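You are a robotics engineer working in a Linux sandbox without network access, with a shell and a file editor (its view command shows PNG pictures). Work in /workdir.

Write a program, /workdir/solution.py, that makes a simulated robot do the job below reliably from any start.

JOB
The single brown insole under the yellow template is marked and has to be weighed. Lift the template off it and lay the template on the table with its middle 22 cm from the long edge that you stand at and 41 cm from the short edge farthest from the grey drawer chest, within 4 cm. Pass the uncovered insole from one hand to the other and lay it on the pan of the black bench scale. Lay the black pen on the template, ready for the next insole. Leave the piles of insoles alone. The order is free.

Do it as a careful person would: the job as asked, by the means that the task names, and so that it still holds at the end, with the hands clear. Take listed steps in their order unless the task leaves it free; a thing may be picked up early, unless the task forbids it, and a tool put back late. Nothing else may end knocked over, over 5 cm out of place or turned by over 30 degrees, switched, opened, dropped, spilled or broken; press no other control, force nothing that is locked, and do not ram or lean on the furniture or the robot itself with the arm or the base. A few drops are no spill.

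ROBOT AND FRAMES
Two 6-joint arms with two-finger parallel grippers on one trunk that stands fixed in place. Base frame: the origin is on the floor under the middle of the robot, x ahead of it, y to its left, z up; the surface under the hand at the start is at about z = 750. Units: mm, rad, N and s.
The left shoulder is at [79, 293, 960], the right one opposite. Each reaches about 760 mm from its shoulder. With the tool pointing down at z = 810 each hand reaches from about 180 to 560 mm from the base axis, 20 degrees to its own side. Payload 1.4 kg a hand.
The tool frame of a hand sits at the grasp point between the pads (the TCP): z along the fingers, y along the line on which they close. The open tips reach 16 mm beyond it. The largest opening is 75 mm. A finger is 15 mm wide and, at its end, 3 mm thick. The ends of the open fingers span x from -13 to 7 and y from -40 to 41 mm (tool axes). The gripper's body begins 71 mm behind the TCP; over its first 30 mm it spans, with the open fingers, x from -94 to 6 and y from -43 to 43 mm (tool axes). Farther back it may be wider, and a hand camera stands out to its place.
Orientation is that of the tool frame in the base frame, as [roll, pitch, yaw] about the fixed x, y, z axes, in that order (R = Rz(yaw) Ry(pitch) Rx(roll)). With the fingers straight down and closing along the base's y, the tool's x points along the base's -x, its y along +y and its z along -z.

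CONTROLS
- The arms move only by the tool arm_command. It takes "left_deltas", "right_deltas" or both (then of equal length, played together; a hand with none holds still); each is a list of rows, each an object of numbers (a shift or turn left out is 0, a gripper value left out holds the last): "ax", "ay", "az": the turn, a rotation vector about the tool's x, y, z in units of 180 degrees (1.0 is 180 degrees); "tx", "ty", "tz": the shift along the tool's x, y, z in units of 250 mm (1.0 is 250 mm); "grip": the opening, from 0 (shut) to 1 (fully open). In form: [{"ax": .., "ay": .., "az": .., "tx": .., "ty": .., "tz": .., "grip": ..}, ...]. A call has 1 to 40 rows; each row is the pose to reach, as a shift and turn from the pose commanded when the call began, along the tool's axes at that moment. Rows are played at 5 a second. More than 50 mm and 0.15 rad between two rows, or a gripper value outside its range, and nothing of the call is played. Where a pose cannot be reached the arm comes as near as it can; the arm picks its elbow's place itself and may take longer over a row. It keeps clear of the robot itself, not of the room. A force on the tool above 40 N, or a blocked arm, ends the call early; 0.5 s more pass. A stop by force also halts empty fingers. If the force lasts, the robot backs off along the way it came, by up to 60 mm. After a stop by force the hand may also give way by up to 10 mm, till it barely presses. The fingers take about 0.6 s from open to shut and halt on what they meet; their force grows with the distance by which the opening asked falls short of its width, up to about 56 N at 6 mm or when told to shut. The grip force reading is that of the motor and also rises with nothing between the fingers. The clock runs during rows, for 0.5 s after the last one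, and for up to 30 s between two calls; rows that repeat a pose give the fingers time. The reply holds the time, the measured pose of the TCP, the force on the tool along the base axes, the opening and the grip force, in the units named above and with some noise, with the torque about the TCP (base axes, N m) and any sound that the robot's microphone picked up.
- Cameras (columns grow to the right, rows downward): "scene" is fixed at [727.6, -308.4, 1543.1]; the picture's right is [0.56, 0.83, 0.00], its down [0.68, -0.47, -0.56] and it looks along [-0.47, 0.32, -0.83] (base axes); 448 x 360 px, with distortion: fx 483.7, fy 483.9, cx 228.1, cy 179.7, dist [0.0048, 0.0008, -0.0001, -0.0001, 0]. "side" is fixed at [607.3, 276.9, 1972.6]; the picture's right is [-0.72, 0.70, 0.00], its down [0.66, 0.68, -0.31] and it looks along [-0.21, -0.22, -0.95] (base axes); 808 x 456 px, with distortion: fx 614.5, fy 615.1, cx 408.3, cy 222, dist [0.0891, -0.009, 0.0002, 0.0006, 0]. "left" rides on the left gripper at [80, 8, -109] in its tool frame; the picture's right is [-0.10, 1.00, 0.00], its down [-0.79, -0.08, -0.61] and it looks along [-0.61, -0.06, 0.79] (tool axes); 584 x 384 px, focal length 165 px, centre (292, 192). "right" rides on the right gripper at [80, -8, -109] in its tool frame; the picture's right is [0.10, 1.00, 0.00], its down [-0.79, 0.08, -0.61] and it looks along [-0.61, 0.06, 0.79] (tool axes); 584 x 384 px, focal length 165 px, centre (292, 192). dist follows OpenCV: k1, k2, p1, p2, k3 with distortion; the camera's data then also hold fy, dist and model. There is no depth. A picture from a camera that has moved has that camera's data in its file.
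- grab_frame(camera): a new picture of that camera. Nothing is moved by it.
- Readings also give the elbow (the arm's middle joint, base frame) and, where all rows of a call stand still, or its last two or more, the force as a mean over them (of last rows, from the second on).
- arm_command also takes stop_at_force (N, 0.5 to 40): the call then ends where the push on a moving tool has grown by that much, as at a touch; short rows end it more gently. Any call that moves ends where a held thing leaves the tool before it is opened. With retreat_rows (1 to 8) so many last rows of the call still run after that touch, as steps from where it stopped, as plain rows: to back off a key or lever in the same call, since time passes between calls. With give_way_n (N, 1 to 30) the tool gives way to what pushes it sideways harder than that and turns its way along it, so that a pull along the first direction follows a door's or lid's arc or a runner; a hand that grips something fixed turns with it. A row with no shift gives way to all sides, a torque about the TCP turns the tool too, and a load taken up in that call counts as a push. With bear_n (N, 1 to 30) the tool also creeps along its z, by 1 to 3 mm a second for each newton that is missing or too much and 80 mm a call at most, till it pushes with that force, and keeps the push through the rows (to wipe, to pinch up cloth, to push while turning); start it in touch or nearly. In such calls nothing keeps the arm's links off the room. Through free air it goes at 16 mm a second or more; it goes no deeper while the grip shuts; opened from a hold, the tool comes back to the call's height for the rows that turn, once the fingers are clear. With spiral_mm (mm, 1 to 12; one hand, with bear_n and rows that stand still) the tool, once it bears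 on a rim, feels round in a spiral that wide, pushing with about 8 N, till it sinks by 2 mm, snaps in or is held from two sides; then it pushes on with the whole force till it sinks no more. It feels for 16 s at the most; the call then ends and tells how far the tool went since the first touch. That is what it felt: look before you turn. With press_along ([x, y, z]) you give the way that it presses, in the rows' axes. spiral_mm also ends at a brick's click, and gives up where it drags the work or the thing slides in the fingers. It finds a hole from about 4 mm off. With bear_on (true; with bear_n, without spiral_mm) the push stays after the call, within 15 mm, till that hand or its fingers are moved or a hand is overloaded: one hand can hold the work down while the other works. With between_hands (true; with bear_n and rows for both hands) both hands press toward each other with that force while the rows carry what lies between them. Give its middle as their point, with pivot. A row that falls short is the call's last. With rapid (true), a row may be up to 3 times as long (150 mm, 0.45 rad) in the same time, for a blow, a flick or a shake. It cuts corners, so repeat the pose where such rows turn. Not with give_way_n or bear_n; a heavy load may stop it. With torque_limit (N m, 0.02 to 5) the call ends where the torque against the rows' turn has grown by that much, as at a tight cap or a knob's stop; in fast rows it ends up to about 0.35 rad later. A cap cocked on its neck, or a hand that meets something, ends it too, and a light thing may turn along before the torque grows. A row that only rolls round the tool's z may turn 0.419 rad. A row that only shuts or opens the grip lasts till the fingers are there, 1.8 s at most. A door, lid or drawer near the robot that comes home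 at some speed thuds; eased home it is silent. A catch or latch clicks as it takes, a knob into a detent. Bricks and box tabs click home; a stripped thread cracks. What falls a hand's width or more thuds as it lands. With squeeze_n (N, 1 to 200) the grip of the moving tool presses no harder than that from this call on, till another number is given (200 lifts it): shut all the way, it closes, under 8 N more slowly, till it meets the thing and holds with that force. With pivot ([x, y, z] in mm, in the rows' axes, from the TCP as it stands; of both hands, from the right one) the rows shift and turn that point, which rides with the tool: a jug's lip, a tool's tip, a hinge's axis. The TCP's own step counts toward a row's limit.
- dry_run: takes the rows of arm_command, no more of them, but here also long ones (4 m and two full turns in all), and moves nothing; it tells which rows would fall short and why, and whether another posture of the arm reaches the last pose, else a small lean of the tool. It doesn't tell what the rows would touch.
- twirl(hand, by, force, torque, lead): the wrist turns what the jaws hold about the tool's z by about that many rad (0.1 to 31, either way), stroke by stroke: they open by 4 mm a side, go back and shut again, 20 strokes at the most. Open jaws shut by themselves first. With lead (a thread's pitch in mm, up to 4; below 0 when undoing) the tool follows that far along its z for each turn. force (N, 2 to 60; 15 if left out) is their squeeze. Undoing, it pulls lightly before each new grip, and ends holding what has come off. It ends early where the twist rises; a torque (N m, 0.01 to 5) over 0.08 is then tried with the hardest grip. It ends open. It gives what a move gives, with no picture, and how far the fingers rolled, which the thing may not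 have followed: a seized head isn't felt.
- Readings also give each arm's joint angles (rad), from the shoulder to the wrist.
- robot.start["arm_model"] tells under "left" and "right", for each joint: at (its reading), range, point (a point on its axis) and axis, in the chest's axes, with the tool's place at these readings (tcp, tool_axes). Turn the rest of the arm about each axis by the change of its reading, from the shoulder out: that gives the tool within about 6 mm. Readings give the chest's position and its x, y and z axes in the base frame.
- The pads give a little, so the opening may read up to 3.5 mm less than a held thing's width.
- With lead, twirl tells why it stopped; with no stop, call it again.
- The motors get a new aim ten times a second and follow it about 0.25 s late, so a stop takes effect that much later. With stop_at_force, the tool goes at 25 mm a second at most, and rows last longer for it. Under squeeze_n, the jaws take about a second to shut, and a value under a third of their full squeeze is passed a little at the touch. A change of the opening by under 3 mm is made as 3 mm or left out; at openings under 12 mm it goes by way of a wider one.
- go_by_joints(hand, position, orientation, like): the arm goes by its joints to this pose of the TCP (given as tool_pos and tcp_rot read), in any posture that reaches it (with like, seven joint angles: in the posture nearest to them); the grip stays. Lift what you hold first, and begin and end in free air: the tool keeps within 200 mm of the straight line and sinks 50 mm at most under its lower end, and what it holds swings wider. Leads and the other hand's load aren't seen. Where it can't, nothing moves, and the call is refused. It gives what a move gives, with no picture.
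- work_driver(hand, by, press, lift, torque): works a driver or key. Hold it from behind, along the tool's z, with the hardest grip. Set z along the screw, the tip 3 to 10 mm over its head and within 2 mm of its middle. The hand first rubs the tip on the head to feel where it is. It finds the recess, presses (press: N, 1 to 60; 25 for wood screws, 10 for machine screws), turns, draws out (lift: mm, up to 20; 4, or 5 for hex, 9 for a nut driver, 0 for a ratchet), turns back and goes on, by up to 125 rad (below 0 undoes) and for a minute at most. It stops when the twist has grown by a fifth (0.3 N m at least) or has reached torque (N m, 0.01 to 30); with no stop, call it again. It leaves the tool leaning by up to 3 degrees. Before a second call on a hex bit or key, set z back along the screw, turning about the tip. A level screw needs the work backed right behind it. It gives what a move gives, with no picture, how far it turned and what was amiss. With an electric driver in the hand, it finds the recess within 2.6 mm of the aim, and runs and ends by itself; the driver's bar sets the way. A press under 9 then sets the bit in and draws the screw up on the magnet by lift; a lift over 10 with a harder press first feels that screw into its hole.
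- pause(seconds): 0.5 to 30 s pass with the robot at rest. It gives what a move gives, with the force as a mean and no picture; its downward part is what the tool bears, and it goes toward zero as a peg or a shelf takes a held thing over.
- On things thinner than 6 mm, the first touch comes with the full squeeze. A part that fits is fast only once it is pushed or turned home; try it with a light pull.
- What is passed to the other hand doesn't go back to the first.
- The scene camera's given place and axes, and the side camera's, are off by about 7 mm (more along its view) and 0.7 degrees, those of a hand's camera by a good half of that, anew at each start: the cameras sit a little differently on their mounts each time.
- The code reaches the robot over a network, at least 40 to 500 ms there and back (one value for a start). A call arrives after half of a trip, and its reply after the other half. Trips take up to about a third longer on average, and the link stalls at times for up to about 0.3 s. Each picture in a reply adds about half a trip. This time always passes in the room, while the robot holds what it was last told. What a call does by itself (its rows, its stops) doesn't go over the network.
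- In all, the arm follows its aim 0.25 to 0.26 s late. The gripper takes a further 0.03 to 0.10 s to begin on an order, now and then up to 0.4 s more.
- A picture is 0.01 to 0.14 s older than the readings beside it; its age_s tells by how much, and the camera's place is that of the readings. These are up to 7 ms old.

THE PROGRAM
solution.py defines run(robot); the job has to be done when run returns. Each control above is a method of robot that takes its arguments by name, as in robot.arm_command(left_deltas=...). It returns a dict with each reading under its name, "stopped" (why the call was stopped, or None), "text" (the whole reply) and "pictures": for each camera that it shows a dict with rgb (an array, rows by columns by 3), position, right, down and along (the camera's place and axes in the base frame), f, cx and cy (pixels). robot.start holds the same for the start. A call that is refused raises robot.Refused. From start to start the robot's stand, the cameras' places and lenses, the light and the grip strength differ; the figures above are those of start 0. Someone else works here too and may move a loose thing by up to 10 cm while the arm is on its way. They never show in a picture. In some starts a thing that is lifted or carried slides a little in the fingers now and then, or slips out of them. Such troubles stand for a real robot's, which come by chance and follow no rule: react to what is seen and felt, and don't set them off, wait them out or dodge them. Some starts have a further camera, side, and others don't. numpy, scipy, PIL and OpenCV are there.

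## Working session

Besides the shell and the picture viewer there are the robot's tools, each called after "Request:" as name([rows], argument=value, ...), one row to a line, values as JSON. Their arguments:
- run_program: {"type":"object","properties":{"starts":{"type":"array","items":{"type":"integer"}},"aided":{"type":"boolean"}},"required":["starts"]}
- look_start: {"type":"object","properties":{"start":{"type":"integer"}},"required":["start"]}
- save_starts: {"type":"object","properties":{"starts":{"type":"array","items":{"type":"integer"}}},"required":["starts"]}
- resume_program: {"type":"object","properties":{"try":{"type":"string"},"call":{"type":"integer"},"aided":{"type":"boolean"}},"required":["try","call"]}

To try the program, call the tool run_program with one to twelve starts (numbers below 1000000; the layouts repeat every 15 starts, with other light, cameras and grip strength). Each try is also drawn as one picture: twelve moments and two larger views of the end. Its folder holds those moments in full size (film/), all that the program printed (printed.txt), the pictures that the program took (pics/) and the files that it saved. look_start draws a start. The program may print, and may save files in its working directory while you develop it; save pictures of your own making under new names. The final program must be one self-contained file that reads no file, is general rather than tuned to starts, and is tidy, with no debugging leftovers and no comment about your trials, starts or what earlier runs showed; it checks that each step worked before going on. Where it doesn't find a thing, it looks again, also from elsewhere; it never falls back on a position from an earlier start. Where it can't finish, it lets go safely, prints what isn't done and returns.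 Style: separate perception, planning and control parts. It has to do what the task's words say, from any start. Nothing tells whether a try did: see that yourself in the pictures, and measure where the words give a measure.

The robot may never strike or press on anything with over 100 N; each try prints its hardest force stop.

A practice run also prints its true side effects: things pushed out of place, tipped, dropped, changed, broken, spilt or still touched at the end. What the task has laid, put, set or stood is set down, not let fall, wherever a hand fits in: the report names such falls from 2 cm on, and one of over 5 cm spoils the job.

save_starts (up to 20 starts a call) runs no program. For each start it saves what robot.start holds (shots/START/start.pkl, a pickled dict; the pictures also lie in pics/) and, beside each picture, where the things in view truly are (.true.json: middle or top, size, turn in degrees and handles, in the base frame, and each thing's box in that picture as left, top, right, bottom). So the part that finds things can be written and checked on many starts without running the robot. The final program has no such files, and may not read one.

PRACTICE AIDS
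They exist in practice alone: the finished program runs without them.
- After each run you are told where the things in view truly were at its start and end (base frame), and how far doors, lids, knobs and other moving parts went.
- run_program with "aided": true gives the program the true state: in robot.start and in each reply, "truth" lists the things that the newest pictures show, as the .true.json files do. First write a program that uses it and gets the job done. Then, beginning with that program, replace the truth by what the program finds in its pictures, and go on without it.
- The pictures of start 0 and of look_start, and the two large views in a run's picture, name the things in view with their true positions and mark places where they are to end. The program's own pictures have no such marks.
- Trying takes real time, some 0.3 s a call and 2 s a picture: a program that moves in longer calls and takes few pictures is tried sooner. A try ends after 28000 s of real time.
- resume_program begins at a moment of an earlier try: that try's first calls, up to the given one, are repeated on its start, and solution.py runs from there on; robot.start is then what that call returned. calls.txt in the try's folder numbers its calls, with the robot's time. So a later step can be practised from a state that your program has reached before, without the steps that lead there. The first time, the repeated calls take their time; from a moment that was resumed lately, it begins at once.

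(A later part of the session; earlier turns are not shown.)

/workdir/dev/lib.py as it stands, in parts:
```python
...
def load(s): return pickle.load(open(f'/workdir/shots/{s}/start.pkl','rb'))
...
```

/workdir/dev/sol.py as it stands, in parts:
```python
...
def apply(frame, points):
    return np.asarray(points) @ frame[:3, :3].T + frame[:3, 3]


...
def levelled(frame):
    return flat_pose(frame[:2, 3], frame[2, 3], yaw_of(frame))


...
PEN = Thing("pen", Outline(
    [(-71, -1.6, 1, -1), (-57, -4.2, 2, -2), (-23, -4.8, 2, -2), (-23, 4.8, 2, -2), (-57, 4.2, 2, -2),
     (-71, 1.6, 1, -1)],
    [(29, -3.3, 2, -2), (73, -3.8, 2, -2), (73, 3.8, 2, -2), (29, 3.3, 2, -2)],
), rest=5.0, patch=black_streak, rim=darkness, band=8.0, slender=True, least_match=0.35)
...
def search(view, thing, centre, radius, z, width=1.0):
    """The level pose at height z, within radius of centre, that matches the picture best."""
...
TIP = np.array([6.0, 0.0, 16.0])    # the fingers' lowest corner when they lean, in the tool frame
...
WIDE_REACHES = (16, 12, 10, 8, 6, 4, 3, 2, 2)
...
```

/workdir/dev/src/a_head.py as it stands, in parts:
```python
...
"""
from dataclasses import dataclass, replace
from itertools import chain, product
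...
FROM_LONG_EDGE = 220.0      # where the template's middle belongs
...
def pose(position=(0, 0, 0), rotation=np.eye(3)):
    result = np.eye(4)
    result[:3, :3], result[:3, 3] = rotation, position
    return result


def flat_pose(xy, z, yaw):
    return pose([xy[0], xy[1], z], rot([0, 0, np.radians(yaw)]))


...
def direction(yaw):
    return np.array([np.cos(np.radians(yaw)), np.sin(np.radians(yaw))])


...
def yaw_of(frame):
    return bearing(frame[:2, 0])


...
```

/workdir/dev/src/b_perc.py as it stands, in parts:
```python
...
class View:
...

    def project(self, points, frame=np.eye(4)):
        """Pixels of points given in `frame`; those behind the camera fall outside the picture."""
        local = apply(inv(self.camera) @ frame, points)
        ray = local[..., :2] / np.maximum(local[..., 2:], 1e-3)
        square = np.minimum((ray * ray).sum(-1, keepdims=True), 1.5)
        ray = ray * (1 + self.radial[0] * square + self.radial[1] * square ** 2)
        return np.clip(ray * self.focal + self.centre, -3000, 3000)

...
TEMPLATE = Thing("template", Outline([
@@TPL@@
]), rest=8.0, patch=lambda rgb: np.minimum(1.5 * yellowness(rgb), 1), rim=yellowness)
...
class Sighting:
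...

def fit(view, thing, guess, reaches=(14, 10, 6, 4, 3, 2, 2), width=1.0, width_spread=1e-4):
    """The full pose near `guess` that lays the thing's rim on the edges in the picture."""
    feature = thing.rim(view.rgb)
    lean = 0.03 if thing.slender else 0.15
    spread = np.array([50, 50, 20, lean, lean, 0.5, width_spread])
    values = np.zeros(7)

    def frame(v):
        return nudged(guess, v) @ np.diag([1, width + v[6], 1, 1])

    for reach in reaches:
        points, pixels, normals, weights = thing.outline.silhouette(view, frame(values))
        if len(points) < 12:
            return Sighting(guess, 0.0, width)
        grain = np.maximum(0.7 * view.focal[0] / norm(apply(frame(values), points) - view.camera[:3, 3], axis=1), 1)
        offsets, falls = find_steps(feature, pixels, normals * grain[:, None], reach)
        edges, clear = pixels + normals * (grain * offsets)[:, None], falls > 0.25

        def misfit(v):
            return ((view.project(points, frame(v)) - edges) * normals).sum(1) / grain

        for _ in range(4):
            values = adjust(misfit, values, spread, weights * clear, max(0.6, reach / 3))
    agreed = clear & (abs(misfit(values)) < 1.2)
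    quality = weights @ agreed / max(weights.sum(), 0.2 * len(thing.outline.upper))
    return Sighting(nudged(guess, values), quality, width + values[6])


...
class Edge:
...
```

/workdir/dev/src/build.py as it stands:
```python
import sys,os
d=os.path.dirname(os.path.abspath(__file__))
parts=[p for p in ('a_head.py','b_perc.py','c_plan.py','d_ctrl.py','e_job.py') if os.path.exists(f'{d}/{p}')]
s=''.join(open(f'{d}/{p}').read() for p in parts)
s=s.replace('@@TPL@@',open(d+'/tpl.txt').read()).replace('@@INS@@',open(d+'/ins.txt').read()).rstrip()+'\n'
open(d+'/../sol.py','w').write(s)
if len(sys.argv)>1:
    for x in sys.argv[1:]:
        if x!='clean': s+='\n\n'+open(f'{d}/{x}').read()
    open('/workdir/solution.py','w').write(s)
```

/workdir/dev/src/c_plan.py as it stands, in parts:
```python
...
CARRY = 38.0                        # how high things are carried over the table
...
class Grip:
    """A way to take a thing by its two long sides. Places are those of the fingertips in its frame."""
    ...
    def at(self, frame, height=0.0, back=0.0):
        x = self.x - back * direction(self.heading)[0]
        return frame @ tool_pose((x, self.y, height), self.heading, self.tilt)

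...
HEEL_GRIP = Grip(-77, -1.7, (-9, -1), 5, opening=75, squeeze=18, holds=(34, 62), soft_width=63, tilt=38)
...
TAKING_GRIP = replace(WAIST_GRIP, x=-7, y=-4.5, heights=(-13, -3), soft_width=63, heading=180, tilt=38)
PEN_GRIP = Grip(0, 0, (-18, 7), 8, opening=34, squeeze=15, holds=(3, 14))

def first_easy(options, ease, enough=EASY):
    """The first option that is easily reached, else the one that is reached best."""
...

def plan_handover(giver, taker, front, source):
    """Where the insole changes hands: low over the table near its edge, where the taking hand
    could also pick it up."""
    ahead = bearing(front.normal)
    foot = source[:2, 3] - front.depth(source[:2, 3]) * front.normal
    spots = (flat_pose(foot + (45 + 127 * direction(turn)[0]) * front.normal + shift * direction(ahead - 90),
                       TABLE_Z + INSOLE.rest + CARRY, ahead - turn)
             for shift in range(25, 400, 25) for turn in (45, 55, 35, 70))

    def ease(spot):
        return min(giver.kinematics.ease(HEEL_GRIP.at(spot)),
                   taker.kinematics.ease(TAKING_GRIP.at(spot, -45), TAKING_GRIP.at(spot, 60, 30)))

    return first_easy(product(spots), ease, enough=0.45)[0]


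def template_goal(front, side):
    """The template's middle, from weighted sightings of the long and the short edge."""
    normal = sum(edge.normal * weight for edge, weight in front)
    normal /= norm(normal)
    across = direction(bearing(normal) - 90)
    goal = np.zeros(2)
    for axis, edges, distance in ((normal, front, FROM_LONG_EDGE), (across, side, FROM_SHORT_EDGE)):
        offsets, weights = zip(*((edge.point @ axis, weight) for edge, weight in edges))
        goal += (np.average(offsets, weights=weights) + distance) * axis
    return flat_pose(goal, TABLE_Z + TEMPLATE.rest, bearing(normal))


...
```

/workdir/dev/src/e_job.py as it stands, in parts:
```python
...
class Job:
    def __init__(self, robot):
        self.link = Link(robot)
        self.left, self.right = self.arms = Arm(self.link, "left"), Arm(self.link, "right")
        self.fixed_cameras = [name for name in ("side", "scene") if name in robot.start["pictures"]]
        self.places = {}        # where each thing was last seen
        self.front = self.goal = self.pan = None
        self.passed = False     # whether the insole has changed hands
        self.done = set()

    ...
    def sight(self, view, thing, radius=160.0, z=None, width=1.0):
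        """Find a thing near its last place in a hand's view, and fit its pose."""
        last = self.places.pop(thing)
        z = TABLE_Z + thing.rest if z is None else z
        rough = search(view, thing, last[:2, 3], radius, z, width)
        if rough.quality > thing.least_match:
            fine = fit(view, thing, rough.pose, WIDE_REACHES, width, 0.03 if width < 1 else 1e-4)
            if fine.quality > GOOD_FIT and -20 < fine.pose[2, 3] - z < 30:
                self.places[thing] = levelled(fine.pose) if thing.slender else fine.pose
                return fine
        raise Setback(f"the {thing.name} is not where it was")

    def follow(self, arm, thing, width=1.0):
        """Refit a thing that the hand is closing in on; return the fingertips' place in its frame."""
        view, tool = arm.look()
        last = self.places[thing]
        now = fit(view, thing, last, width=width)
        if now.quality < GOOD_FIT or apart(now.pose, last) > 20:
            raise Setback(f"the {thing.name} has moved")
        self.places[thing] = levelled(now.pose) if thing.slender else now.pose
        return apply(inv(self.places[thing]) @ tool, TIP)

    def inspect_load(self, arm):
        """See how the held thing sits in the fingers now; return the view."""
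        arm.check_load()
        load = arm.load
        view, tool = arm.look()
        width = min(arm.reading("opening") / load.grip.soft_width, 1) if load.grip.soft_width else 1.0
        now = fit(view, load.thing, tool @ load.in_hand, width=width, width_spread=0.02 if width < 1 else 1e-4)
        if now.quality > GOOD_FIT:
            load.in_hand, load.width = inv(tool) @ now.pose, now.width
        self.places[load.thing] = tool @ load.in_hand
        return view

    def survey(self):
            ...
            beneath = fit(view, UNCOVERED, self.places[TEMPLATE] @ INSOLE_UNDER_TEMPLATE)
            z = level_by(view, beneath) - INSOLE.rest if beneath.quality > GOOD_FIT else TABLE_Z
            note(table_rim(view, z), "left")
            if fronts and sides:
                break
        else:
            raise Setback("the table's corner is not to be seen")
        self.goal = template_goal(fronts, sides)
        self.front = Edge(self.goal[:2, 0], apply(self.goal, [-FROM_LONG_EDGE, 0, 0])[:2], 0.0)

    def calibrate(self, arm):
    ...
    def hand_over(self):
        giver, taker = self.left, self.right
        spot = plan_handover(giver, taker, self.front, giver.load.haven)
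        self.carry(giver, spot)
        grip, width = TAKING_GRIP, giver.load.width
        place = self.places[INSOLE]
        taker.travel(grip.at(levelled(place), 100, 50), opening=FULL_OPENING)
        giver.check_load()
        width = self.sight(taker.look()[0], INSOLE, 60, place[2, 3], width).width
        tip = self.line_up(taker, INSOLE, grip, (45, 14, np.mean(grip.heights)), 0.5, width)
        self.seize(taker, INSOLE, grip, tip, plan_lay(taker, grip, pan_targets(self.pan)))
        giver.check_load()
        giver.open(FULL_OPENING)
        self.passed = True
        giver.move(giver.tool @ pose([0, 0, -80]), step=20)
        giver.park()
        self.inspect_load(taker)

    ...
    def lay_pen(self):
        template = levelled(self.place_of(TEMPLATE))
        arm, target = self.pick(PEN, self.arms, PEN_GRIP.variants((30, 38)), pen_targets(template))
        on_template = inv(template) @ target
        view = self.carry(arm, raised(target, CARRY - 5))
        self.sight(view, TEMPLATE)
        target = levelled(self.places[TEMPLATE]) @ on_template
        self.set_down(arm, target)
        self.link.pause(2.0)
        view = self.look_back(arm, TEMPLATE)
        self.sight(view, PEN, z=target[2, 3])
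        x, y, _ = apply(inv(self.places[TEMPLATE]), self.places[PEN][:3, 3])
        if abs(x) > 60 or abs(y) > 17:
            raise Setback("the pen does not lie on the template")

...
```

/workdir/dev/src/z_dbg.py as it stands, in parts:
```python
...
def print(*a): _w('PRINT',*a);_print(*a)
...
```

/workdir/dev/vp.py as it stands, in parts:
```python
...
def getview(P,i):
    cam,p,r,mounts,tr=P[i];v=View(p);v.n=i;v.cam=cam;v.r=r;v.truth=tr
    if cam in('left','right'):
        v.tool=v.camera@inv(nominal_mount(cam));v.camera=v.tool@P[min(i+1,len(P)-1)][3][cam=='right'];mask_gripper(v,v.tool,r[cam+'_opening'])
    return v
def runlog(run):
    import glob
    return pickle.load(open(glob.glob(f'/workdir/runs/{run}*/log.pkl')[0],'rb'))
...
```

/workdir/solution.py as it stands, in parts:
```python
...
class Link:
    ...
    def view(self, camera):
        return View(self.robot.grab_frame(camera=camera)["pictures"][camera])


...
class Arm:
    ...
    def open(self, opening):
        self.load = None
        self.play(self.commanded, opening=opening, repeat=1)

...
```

```bash
cd /workdir/dev; cat > t3.py <<'E'
from vp import *
import sol,inspect
np.set_printoptions(precision=1,suppress=True,linewidth=200)
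d=lambda M:'%s %s'%(M[:3,3],np.degrees(Rotation.from_matrix(M[:3,:3]).as_euler('xyz')))
L,P=runlog('013')
src=inspect.getsource(sol.fit)
for lean in (0.03,0.06,0.1):
    ns=dict(vars(sol));exec(src.replace('0.03 if',f'{lean} if'),ns);f=ns['fit']
    print('lean',lean)
    for l in L:
        if l[2]=='pen' and l[1]<36:
            v=getview(P,l[1]);v.camera=l[3]
            r=f(v,PEN,l[4],WIDE_REACHES);print(l[1],'%.2f'%r.quality,d(r.pose),apply(inv(levelled(r.pose))@v.tool,TIP),apply(inv(r.pose)@v.tool,TIP))
    for i in (36,39,42):
        v=getview(P,i);r=search(v,PEN,np.array([480,-60.]),160,764);g=f(v,PEN,r.pose,WIDE_REACHES);print(i,'%.2f'%r.quality,d(r.pose),'%.2f'%g.quality,d(g.pose))
E
python3 src/build.py; python3 t3.py; python3 vp.py 013 2 1.3 0 0 584 384 29 33 36 39
```

```text
lean 0.03
29 0.93 [303.6 -19.9 774.6] [   0.3    0.1 -109.6] [-45.4   3.6 102.3] [-45.5   4.3 102.2]
30 0.82 [303.4 -20.4 771.2] [  -0.2    0.7 -109.8] [-1.   1.  51.2] [-1.6  0.8 51.2]
31 0.86 [303.9 -18.7 769.5] [  -0.3    0.2 -109.7] [ 1.4  0.8 23. ] [ 1.3  0.7 23. ]
32 0.84 [305.6 -17.4 768.7] [  -0.4   -0.3 -109.4] [ 1.8  0.2 14.4] [ 1.8  0.1 14.4]
33 0.84 [304.5 -17.7 764.2] [   0.2   -2.  -109.3] [ 2.7  2.1 -9.6] [ 2.4  2.1 -9.7]
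34 0.89 [308.3 -18.2 801.3] [   0.4    1.  -109.6] [ 4.6 -0.3 -8.7] [ 4.7 -0.4 -8.6]
35 0.91 [479.7 -64.4 798.3] [ -0.5  -0.5 -44.9] [ 3.5 -1.2 -7.3] [ 3.4 -1.2 -7.3]
36 0.67 [488. -74. 764.] [  0.   0. -45.] 0.87 [478.1 -63.4 777.1] [  0.4   0.5 -45.3]
39 0.61 [490. -80. 764.] [  0.   0. 135.] 0.89 [478.5 -65.1 785. ] [ -0.4  -1.2 134. ]
42 0.63 [488. -78. 764.] [  0.   0. 135.] 0.81 [481.  -68.6 778. ] [ -0.5  -0.7 134. ]
lean 0.06
29 0.91 [303.6 -19.9 774.5] [   1.1    0.1 -109.6] [-45.4   3.6 102.4] [-45.6   5.7 102.2]
30 0.82 [304.2 -18.5 774.1] [  -2.1    2.  -109.9] [ 0.9  0.8 48.3] [-0.8 -1.  48.3]
31 0.86 [304.6 -17.3 771.4] [  -2.     1.1 -109.8] [ 2.9  0.7 21.1] [ 2.5 -0.  21.1]
32 0.83 [305.6 -17.2 768.9] [  -1.1   -0.2 -109.4] [ 1.9  0.2 14.2] [ 2.  -0.1 14.2]
33 0.83 [304.2 -18.3 763.7] [   1.2   -2.3 -109.2] [ 2.1  2.1 -9.2] [ 1.7  2.  -9.3]
34 0.85 [308.9 -17.4 801.3] [  -0.7    2.  -109.3] [ 5.5 -0.6 -8.8] [ 5.8 -0.5 -8.6]
35 0.89 [479.6 -64.4 798.4] [ -1.7  -0.5 -45.1] [ 3.6 -1.2 -7.4] [ 3.5 -0.9 -7.4]
36 0.67 [488. -74. 764.] [  0.   0. -45.] 0.87 [477.8 -63.2 777.6] [  1.    0.7 -45.3]
39 0.61 [490. -80. 764.] [  0.   0. 135.] 0.91 [477.5 -63.8 787. ] [ -1.5  -2.8 133.8]
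42 0.63 [488. -78. 764.] [  0.   0. 135.] 0.85 [479.9 -67.  780.5] [ -1.8  -1.8 133.9]
lean 0.1
29 0.90 [303.5 -20.3 774. ] [   2.3   -0.  -109.5] [-45.8   3.7 102.9] [-45.7   7.8 102.7]
30 0.85 [304.1 -18.4 774.3] [  -5.8    2.1 -110. ] [ 1.1  0.9 48.1] [-0.7 -3.9 48. ]
31 0.83 [304.8 -16.8 772.1] [  -4.5    1.3 -109.8] [ 3.4  0.7 20.4] [ 2.9 -0.9 20.5]
32 0.80 [306.1 -16.  770.4] [  -5.9    0.5 -109.6] [ 3.2  0.1 12.7] [ 3.1 -1.2 12.7]
33 0.83 [304.  -18.8 763.4] [   2.6   -2.4 -109.2] [ 1.6  2.2 -8.9] [ 1.2  1.8 -9. ]
34 0.82 [309.2 -16.  801. ] [  -4.3    3.8 -109.6] [ 6.9 -0.4 -8.5] [ 7.4  0.1 -8. ]
35 0.88 [479.6 -64.3 798.4] [ -1.2  -0.5 -45. ] [ 3.6 -1.2 -7.4] [ 3.5 -1.1 -7.4]
36 0.67 [488. -74. 764.] [  0.   0. -45.] 0.87 [478.  -63.4 777.3] [  2.    0.6 -45.3]
39 0.61 [490. -80. 764.] [  0.   0. 135.] 0.91 [477.  -63.1 788.2] [ -3.7  -3.5 133.8]
42 0.63 [488. -78. 764.] [  0.   0. 135.] 0.87 [479.3 -66.  782.2] [ -4.3  -2.4 133.8]
```

View /workdir/dev/out/t.png

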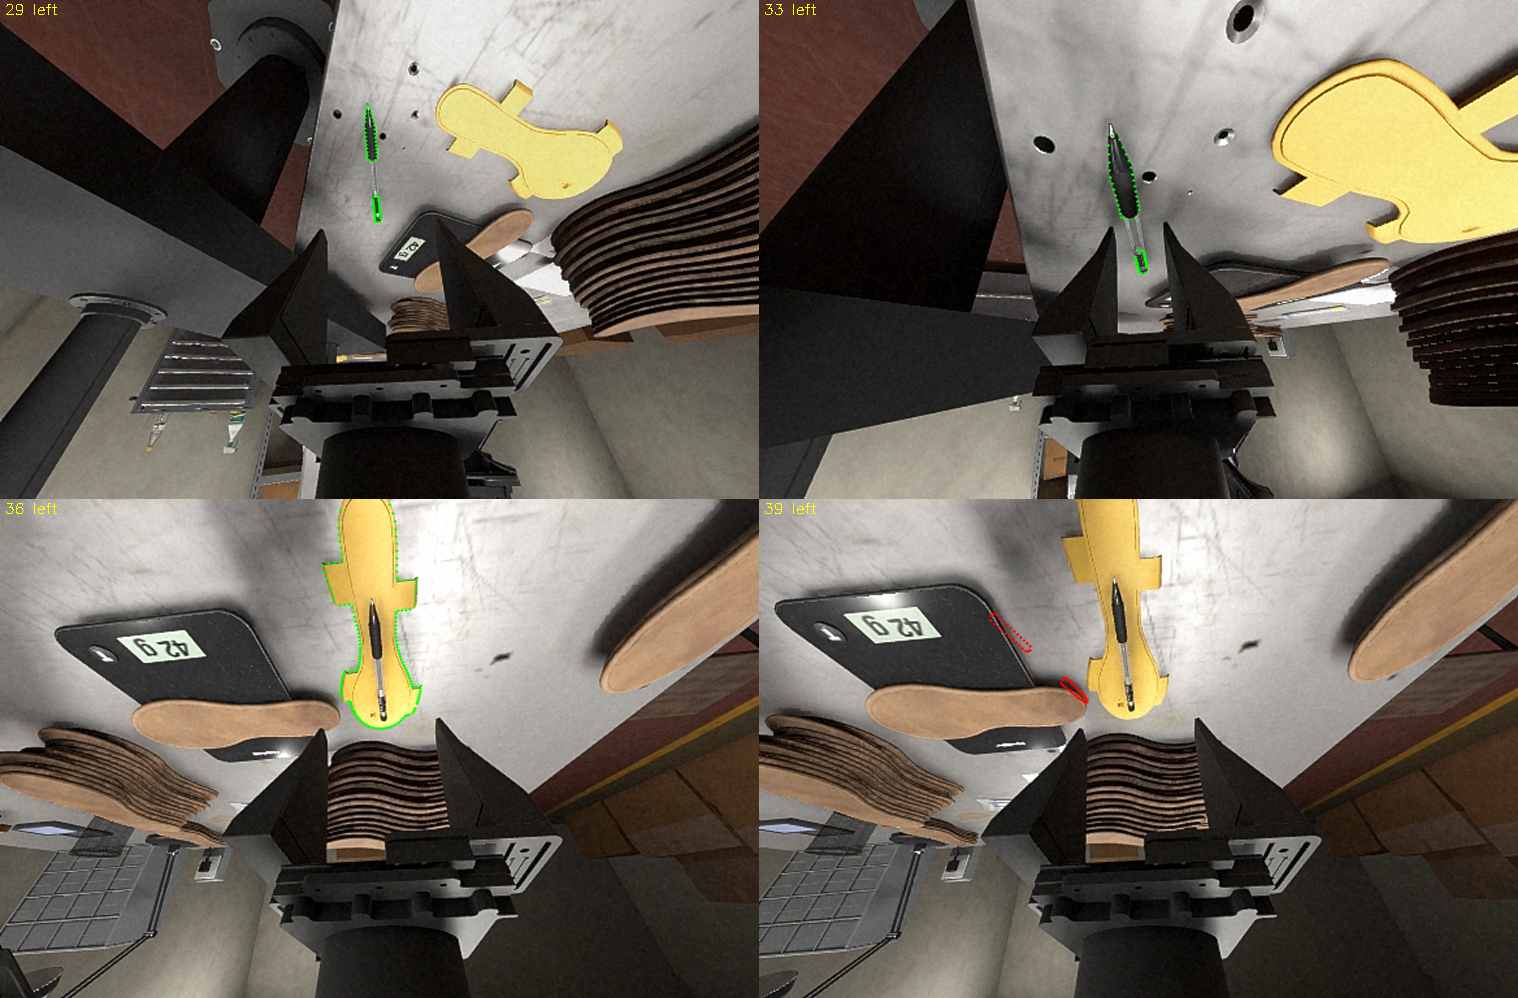

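```bash
cd /workdir/dev/src; python3 - <<'E'
import re
def sub(f,a,b,n=1):
    s=open(f).read(); assert s.count(a)>=1,(f,a); assert n!=1 or s.count(a)==1,(f,a,s.count(a)); open(f,'w').write(s.replace(a,b))
sub('a_head.py','from dataclasses import','from copy import copy\nfrom dataclasses import')
sub('b_perc.py','''    def project(self, points, frame=np.eye(4)):''','''    def within(self, frame):
        """The same view, with `frame` in the place of the base frame."""
        other = copy(self)
        other.camera = inv(frame) @ self.camera
        return other

    def project(self, points, frame=np.eye(4)):''')
sub('b_perc.py','def fit(view, thing, guess, reaches=(14, 10, 6, 4, 3, 2, 2), width=1.0, width_spread=1e-4):','def fit(view, thing, guess, width=1.0, reaches=(14, 10, 6, 4, 3, 2, 2)):')
sub('b_perc.py','lean, lean, 0.5, width_spread])','lean, lean, 0.5, 0.02 if width < 1 else 1e-4])')
sub('c_plan.py','PEN_GRIP = Grip(0, 0, (-18, 7)','PEN_GRIP = Grip(0, 0, (-25, 7)')
s=open('c_plan.py').read()
a=s.index('def plan_handover');b=s.index('def template_goal')
s=s[:a]+'''def plan_handover(giver, taker, goal, z):
    """Where the insole changes hands: low over the table near its edge, where the taking hand
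    could also pick it up, and with the giving hand's camera clear of the pile at the left."""
    def spot(shift, turn):
        forward, sideways = direction(turn)
        xy = apply(goal, [45 - FROM_LONG_EDGE + 127 * forward, 200 - 220 * sideways - shift, 0])
        return flat_pose(xy, z, yaw_of(goal) - turn)

    def ease(place):
        return min(giver.kinematics.ease(HEEL_GRIP.at(place)),
                   taker.kinematics.ease(TAKING_GRIP.at(place, -45), TAKING_GRIP.at(place, 60, 30)))

    spots = (spot(shift, turn) for shift in range(0, 250, 25) for turn in (45, 55, 35))
    return first_easy(product(spots), ease, enough=0.45)[0]


'''+s[b:]
open('c_plan.py','w').write(s)
sub('e_job.py','fine = fit(view, thing, rough.pose, WIDE_REACHES, width, 0.03 if width < 1 else 1e-4)','fine = fit(view, thing, rough.pose, width, WIDE_REACHES)')
sub('e_job.py','-20 < fine.pose[2, 3] - z < 30:','-25 < fine.pose[2, 3] - z < (45 if thing.slender else 30):')
sub('e_job.py','now = fit(view, thing, last, width=width)','now = fit(view, thing, last, width)')
sub('e_job.py','now = fit(view, load.thing, tool @ load.in_hand, width=width, width_spread=0.02 if width < 1 else 1e-4)','now = fit(view, load.thing, tool @ load.in_hand, width)')
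sub('e_job.py','spot = plan_handover(giver, taker, self.front, giver.load.haven)','spot = plan_handover(giver, taker, self.goal, giver.load.haven[2, 3] + CARRY)')
sub('e_job.py','''        self.front = Edge(self.goal[:2, 0], apply(self.goal, [-FROM_LONG_EDGE, 0, 0])[:2], 0.0)
''','')
sub('e_job.py','self.front = self.goal = self.pan = None','self.goal = self.pan = None')
sub('e_job.py','''        self.sight(view, PEN, z=target[2, 3])
        x, y, _ = apply(inv(self.places[TEMPLATE]), self.places[PEN][:3, 3])
        if abs(x) > 60 or abs(y) > 17:
''','''        pen = search(view.within(self.places[TEMPLATE]), PEN, (0, 0), 150, on_template[2, 3])
        self.places[PEN] = self.places[TEMPLATE] @ pen.pose
        if pen.quality < PEN.least_match:
            del self.places[PEN]
        if pen.quality < PEN.least_match or abs(pen.pose[0, 3]) > 60 or abs(pen.pose[1, 3]) > 17:
''')
E
python3 build.py z_dbg.py; cd /workdir; python3 -c "import ast;ast.parse(open('solution.py').read())"
```

```text
(no output)
```

Request:
run_program(starts=[101,102,103,104,105,106])

```text
start 101: the program ran to its end; ended at 88 s after 62 calls; force stops 0; side effects: none; picture: runs/014_start101/film.png
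truly, at the start (base frame, mm): left marking template middle [572.0, 169.0, 759.0], turned -45.0 degrees; table marking spot top [552.0, -14.0, 750.0], turned -135.0 degrees; right insole middle [580.0, 170.0, 756.0], turned -45.0 degrees; bench scale pan top [451.0, -154.0, 768.0], turned -135.0 degrees; pen middle [376.0, 59.0, 755.0], turned -108.0 degrees; bench scale tare button middle [339.0, -119.0, 769.0], slid to -0.0 (shut 0.0, open 2.0); bench scale middle [438.0, -141.0, 759.0], turned -135.0 degrees; marked left insole middle [344.0, -408.0, 805.0], turned 136.0 degrees; marked left insole middle [344.0, -418.0, 818.0], turned 132.0 degrees; marked left insole middle [346.0, -425.0, 824.0], turned 131.0 degrees; marked left insole middle [349.0, -422.0, 812.0], turned 132.0 degrees; marked left insole middle [354.0, -411.0, 793.0], turned 136.0 degrees; marked left insole middle [356.0, -416.0, 799.0], turned 135.0 degrees; marked left insole middle [359.0, -396.0, 768.0], turned 137.0 degrees; marked left insole middle [363.0, -415.0, 787.0], turned 138.0 degrees; marked left insole middle [371.0, -414.0, 781.0], turned 138.0 degrees
truly, at the end (base frame, mm): left marking template middle [536.0, 8.0, 755.0], turned -45.0 degrees; table marking spot top [552.0, -14.0, 750.0], turned -135.0 degrees; right insole middle [665.0, 186.0, 756.0], turned -42.0 degrees; bench scale pan top [451.0, -154.0, 768.0], turned -135.0 degrees; pen middle [376.0, 59.0, 755.0], turned -108.0 degrees; left insole middle [679.0, 273.0, 785.0], turned -45.0 degrees; left insole middle [681.0, 267.0, 791.0], turned -45.0 degrees; left insole middle [690.0, 285.0, 780.0], turned -46.0 degrees; marked left insole middle [346.0, -425.0, 824.0], turned 131.0 degrees;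 marked left insole middle [344.0, -418.0, 818.0], turned 132.0 degrees; left insole middle [695.0, 301.0, 774.0], turned -49.0 degrees; marked left insole middle [349.0, -422.0, 812.0], turned 132.0 degrees; marked left insole middle [344.0, -408.0, 805.0], turned 136.0 degrees; left insole middle [699.0, 314.0, 767.0], turned -51.0 degrees; marked left insole middle [356.0, -416.0, 799.0], turned 135.0 degrees; left insole middle [704.0, 324.0, 761.0], turned -51.0 degrees
truly, parts that move: bench scale tare button slides from 0 (shut) to 2 (open) mm: -0 at the start, -0 to -0 on the way, -0 at the end
Setback in passing the insole from hand to hand onto the scale: the insole has moved.
run
    job.work()
    ~~~~~~~~^^
  File "solution.py", line 1202, in work
    self.recover()
    ~~~~~~~~~~~~^^
  File "solution.py", line 1229, in h
    if pre: f(*a,**k);return g(*a,**k)
                             ~^^^^^^^^
  File "solution.py", line 1189, in recover
    arm.open(max(arm.reading("opening"), 44))
    ~~~~~~~~^^^^^^^^^^^^^^^^^^^^^^^^^^^^^^^^^
  File "solution.py", line 876, in open
    self.play(self.commanded, opening=opening, repeat=1)
    ~~~~~~~~~^^^^^^^^^^^^^^^^^^^^^^^^^^^^^^^^^^^^^^^^^^^
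  File "solution.py", line 1230, in h
    r=g(*a,**k);f(r,*a,**k);return r
  File "solution.py", line 803, in play
    reply = self.link.command(**{f"{self.side}_deltas": rows}, **options)
  File "solution.py", line 734, in command
    raise Setback(f"a move was refused: {refusal}") from None
<run_path>.Setback: a move was refused: 1.0013333333333332 is not a number from 0 to 1

start 102: the program ran to its end; ended at 220 s after 204 calls; force stops 0; side effects: none; picture: runs/014_start102/film.png
truly, at the start (base frame, mm): left marking template middle [572.0, 98.0, 759.0], turned -45.0 degrees; table marking spot top [552.0, -85.0, 750.0], turned -135.0 degrees; right insole middle [580.0, 99.0, 756.0], turned -45.0 degrees; bench scale pan top [451.0, -225.0, 768.0], turned -135.0 degrees; pen middle [376.0, -11.0, 755.0], turned -108.0 degrees; bench scale tare button middle [339.0, -190.0, 769.0], slid to -0.0 (shut 0.0, open 2.0); bench scale middle [438.0, -212.0, 759.0], turned -135.0 degrees; marked left insole middle [344.0, -479.0, 805.0], turned 136.0 degrees; marked left insole middle [344.0, -489.0, 818.0], turned 132.0 degrees; marked left insole middle [346.0, -495.0, 824.0], turned 131.0 degrees; marked left insole middle [349.0, -492.0, 812.0], turned 132.0 degrees; marked left insole middle [354.0, -482.0, 793.0], turned 136.0 degrees; marked left insole middle [356.0, -487.0, 799.0], turned 135.0 degrees; marked left insole middle [359.0, -467.0, 768.0], turned 137.0 degrees; marked left insole middle [362.0, -486.0, 787.0], turned 138.0 degrees; marked left insole middle [370.0, -485.0, 781.0], turned 138.0 degrees
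truly, at the end (base frame, mm): left marking template middle [530.0, -49.0, 755.0], turned -45.0 degrees; table marking spot top [552.0, -85.0, 750.0], turned -135.0 degrees; right insole middle [466.0, -234.0, 773.0], turned -136.0 degrees; bench scale pan top [451.0, -225.0, 768.0], turned -135.0 degrees; pen middle [542.0, -56.0, 764.0], turned -46.0 degrees; marked left insole middle [346.0, -495.0, 824.0], turned 131.0 degrees; marked left insole middle [344.0, -489.0, 818.0], turned 132.0 degrees; marked left insole middle [344.0, -479.0, 805.0], turned 136.0 degrees; marked left insole middle [349.0, -492.0, 812.0], turned 132.0 degrees; marked left insole middle [356.0, -487.0, 799.0], turned 135.0 degrees; marked left insole middle [354.0, -482.0, 793.0], turned 136.0 degrees; marked left insole middle [362.0, -486.0, 787.0], turned 138.0 degrees; marked left insole middle [370.0, -485.0, 781.0], turned 138.0 degrees; marked left insole middle [359.0, -467.0, 768.0], turned 137.0 degrees; marked left insole middle [365.0, -482.0, 775.0], turned 136.0 degrees; marked left insole middle [371.0, -476.0, 761.0], turned 142.0 degrees
truly, parts that move: bench scale tare button slides from 0 (shut) to 2 (open) mm: -0 at the start, -0 to -0 on the way, -0 at the end
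Setback in laying the template at its place on the table: the fingers are not astride the template.
Done: laying the template at its place on the table
Done: passing the insole from hand to hand onto the scale
Done: laying the pen on the template

start 103: the program ran to its end; ended at 330 s after 307 calls; force stops 0; side effects: none; picture: runs/014_start103/film.png
truly, at the start (base frame, mm): left marking template middle [572.0, 169.0, 759.0], turned -45.0 degrees; table marking spot top [552.0, -14.0, 750.0], turned -135.0 degrees; right insole middle [580.0, 170.0, 756.0], turned -45.0 degrees; bench scale pan top [451.0, -154.0, 768.0], turned -135.0 degrees; pen middle [376.0, 59.0, 755.0], turned -108.0 degrees; bench scale tare button middle [339.0, -119.0, 769.0], slid to -0.0 (shut 0.0, open 2.0); bench scale middle [438.0, -141.0, 759.0], turned -135.0 degrees; marked left insole middle [344.0, -408.0, 805.0], turned 136.0 degrees; marked left insole middle [344.0, -418.0, 818.0], turned 132.0 degrees; marked left insole middle [359.0, -396.0, 768.0], turned 137.0 degrees; marked left insole middle [346.0, -425.0, 824.0], turned 131.0 degrees; marked left insole middle [354.0, -411.0, 793.0], turned 136.0 degrees; marked left insole middle [349.0, -422.0, 812.0], turned 132.0 degrees; marked left insole middle [356.0, -416.0, 799.0], turned 135.0 degrees; marked left insole middle [363.0, -415.0, 787.0], turned 138.0 degrees; marked left insole middle [365.0, -411.0, 775.0], turned 136.0 degrees
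truly, at the end (base frame, mm): left marking template middle [541.0, 3.0, 755.0], turned -46.0 degrees; table marking spot top [552.0, -14.0, 750.0], turned -135.0 degrees; right insole middle [451.0, -166.0, 773.0], turned -140.0 degrees; bench scale pan top [451.0, -154.0, 768.0], turned -135.0 degrees; pen middle [542.0, -1.0, 764.0], turned -47.0 degrees; marked left insole middle [346.0, -425.0, 824.0], turned 131.0 degrees; marked left insole middle [344.0, -418.0, 818.0], turned 132.0 degrees; marked left insole middle [349.0, -422.0, 812.0], turned 132.0 degrees; marked left insole middle [344.0, -408.0, 805.0], turned 136.0 degrees; marked left insole middle [356.0, -416.0, 799.0], turned 135.0 degrees; marked left insole middle [354.0, -411.0, 793.0], turned 136.0 degrees; marked left insole middle [363.0, -415.0, 787.0], turned 138.0 degrees; marked left insole middle [371.0, -414.0, 781.0], turned 138.0 degrees; marked left insole middle [365.0, -411.0, 775.0], turned 136.0 degrees; marked left insole middle [359.0, -396.0, 768.0], turned 137.0 degrees; marked left insole middle [371.0, -405.0, 761.0], turned 142.0 degrees
truly, parts that move: bench scale tare button slides from 0 (shut) to 2 (open) mm: -0 at the start, -0 to -0 on the way, -0 at the end
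Setback in laying the template at its place on the table: the fingers are not astride the template.
Setback in laying the pen on the template: the template is not where it was.
Setback in laying the pen on the template: the template is not where it was.
Done: laying the template at its place on the table
Done: passing the insole from hand to hand onto the scale
Done: laying the pen on the template

start 104: the program ran to its end; ended at 235 s after 217 calls; force stops 0; side effects: none; picture: runs/014_start104/film.png
truly, at the start (base frame, mm): left marking template middle [572.0, 169.0, 759.0], turned -45.0 degrees; table marking spot top [552.0, -14.0, 750.0], turned -135.0 degrees; right insole middle [580.0, 170.0, 756.0], turned -45.0 degrees; bench scale pan top [451.0, -154.0, 768.0], turned -135.0 degrees; pen middle [376.0, 59.0, 755.0], turned -108.0 degrees; bench scale tare button middle [339.0, -120.0, 769.0], slid to -0.0 (shut 0.0, open 2.0); bench scale middle [438.0, -141.0, 759.0], turned -135.0 degrees; marked left insole middle [344.0, -408.0, 805.0], turned 136.0 degrees; marked left insole middle [344.0, -418.0, 818.0], turned 132.0 degrees; marked left insole middle [359.0, -396.0, 768.0], turned 137.0 degrees; marked left insole middle [346.0, -425.0, 824.0], turned 131.0 degrees; marked left insole middle [354.0, -411.0, 793.0], turned 136.0 degrees; marked left insole middle [349.0, -422.0, 812.0], turned 132.0 degrees; marked left insole middle [356.0, -416.0, 799.0], turned 135.0 degrees; marked left insole middle [362.0, -415.0, 787.0], turned 138.0 degrees; marked left insole middle [365.0, -411.0, 775.0], turned 136.0 degrees
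truly, at the end (base frame, mm): left marking template middle [540.0, 14.0, 755.0], turned -47.0 degrees; table marking spot top [552.0, -14.0, 750.0], turned -135.0 degrees; right insole middle [464.0, -153.0, 773.0], turned -135.0 degrees; bench scale pan top [451.0, -154.0, 768.0], turned -135.0 degrees; pen middle [552.0, 5.0, 764.0], turned -47.0 degrees; marked left insole middle [346.0, -425.0, 824.0], turned 131.0 degrees; marked left insole middle [344.0, -418.0, 818.0], turned 132.0 degrees; marked left insole middle [349.0, -422.0, 812.0], turned 132.0 degrees; marked left insole middle [344.0, -408.0, 805.0], turned 136.0 degrees; marked left insole middle [356.0, -416.0, 799.0], turned 135.0 degrees; marked left insole middle [354.0, -411.0, 793.0], turned 136.0 degrees; marked left insole middle [362.0, -415.0, 787.0], turned 138.0 degrees; marked left insole middle [370.0, -414.0, 781.0], turned 138.0 degrees; marked left insole middle [365.0, -411.0, 775.0], turned 136.0 degrees; marked left insole middle [359.0, -396.0, 768.0], turned 137.0 degrees; marked left insole middle [371.0, -406.0, 761.0], turned 142.0 degrees
truly, parts that move: bench scale tare button slides from 0 (shut) to 2 (open) mm: -0 at the start, -0 to -0 on the way, -0 at the end
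Setback in laying the template at its place on the table: the template slipped out of the left hand.
Done: laying the template at its place on the table
Done: passing the insole from hand to hand onto the scale
Done: laying the pen on the template

start 105: the program ran to its end; ended at 196 s after 178 calls; force stops 0; side effects: none; picture: runs/014_start105/film.png
truly, at the start (base frame, mm): left marking template middle [501.0, 99.0, 759.0], turned -45.0 degrees; table marking spot top [481.0, -85.0, 750.0], turned -135.0 degrees; right insole middle [510.0, 100.0, 756.0], turned -45.0 degrees; bench scale pan top [380.0, -225.0, 768.0], turned -135.0 degrees; pen middle [305.0, -11.0, 755.0], turned -108.0 degrees; bench scale tare button middle [268.0, -190.0, 769.0], slid to -0.0 (shut 0.0, open 2.0); bench scale middle [368.0, -212.0, 759.0], turned -135.0 degrees; paper slip middle [541.0, -272.0, 751.0], its own corners [[532.0, -228.0, 750.0], [497.0, -264.0, 750.0], [549.0, -316.0, 750.0], [585.0, -281.0, 750.0]], 100% lying open; wedge insole middle [643.0, -206.0, 835.0], turned -148.0 degrees; wedge insole middle [636.0, -194.0, 812.0], turned -147.0 degrees; wedge insole middle [645.0, -216.0, 842.0], turned -148.0 degrees; wedge insole middle [642.0, -209.0, 828.0], turned -145.0 degrees; wedge insole middle [642.0, -198.0, 820.0], turned -146.0 degrees; wedge insole middle [632.0, -182.0, 790.0], turned -145.0 degrees; wedge insole middle [638.0, -186.0, 797.0], turned -146.0 degrees; wedge insole middle [640.0, -194.0, 805.0], turned -143.0 degrees
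truly, at the end (base frame, mm): left marking template middle [483.0, -43.0, 755.0], turned -45.0 degrees; table marking spot top [481.0, -85.0, 750.0], turned -135.0 degrees; right insole middle [377.0, -223.0, 773.0], turned -138.0 degrees; bench scale pan top [380.0, -225.0, 768.0], turned -135.0 degrees; pen middle [494.0, -54.0, 764.0], turned -46.0 degrees; marked left insole middle [275.0, -495.0, 824.0], turned 131.0 degrees; marked left insole middle [273.0, -489.0, 818.0], turned 132.0 degrees; marked left insole middle [279.0, -492.0, 812.0], turned 132.0 degrees; marked left insole middle [273.0, -479.0, 805.0], turned 136.0 degrees; marked left insole middle [285.0, -487.0, 799.0], turned 135.0 degrees; marked left insole middle [283.0, -482.0, 793.0], turned 136.0 degrees; marked left insole middle [292.0, -486.0, 787.0], turned 138.0 degrees; marked left insole middle [300.0, -485.0, 781.0], turned 138.0 degrees; marked left insole middle [294.0, -482.0, 775.0], turned 136.0 degrees; marked left insole middle [289.0, -467.0, 768.0], turned 137.0 degrees; marked left insole middle [300.0, -476.0, 761.0], turned 142.0 degrees
truly, parts that move: bench scale tare button slides from 0 (shut) to 2 (open) mm: -0 at the start, -0 to -0 on the way, -0 at the end
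Done: laying the template at its place on the table
Done: passing the insole from hand to hand onto the scale
Done: laying the pen on the template

start 106: the program ran to its end; ended at 232 s after 200 calls; force stops 0; side effects: none; picture: runs/014_start106/film.png
truly, at the start (base frame, mm): left marking template middle [608.0, 205.0, 759.0], turned -45.0 degrees; table marking spot top [587.0, 21.0, 750.0], turned -135.0 degrees; right insole middle [616.0, 206.0, 756.0], turned -45.0 degrees; bench scale pan top [486.0, -119.0, 768.0], turned -135.0 degrees; pen middle [412.0, 95.0, 755.0], turned -108.0 degrees; bench scale tare button middle [374.0, -84.0, 769.0], slid to -0.0 (shut 0.0, open 2.0); bench scale middle [474.0, -106.0, 759.0], turned -135.0 degrees; marked left insole middle [379.0, -373.0, 805.0], turned 136.0 degrees; marked left insole middle [379.0, -383.0, 818.0], turned 132.0 degrees; marked left insole middle [381.0, -389.0, 824.0], turned 131.0 degrees; marked left insole middle [385.0, -386.0, 812.0], turned 132.0 degrees; marked left insole middle [389.0, -376.0, 793.0], turned 136.0 degrees; marked left insole middle [391.0, -381.0, 799.0], turned 135.0 degrees; marked left insole middle [394.0, -361.0, 768.0], turned 137.0 degrees; marked left insole middle [398.0, -380.0, 787.0], turned 138.0 degrees; marked left insole middle [400.0, -376.0, 775.0], turned 136.0 degrees
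truly, at the end (base frame, mm): left marking template middle [581.0, 45.0, 755.0], turned -46.0 degrees; table marking spot top [587.0, 21.0, 750.0], turned -135.0 degrees; right insole middle [492.0, -131.0, 773.0], turned -135.0 degrees; bench scale pan top [486.0, -119.0, 768.0], turned -135.0 degrees; pen middle [591.0, 36.0, 764.0], turned -46.0 degrees; marked left insole middle [381.0, -389.0, 824.0], turned 131.0 degrees; marked left insole middle [379.0, -383.0, 818.0], turned 132.0 degrees; marked left insole middle [385.0, -386.0, 812.0], turned 132.0 degrees; marked left insole middle [379.0, -373.0, 805.0], turned 136.0 degrees; marked left insole middle [391.0, -381.0, 799.0], turned 135.0 degrees; marked left insole middle [389.0, -376.0, 793.0], turned 136.0 degrees; marked left insole middle [398.0, -380.0, 787.0], turned 138.0 degrees; marked left insole middle [406.0, -379.0, 781.0], turned 138.0 degrees; marked left insole middle [400.0, -376.0, 775.0], turned 136.0 degrees; marked left insole middle [394.0, -361.0, 768.0], turned 137.0 degrees; marked left insole middle [406.0, -370.0, 761.0], turned 142.0 degrees
truly, parts that move: bench scale tare button slides from 0 (shut) to 2 (open) mm: -0 at the start, -0 to -0 on the way, -0 at the end
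Done: laying the template at its place on the table
Done: passing the insole from hand to hand onto the scale
Done: laying the pen on the template
```

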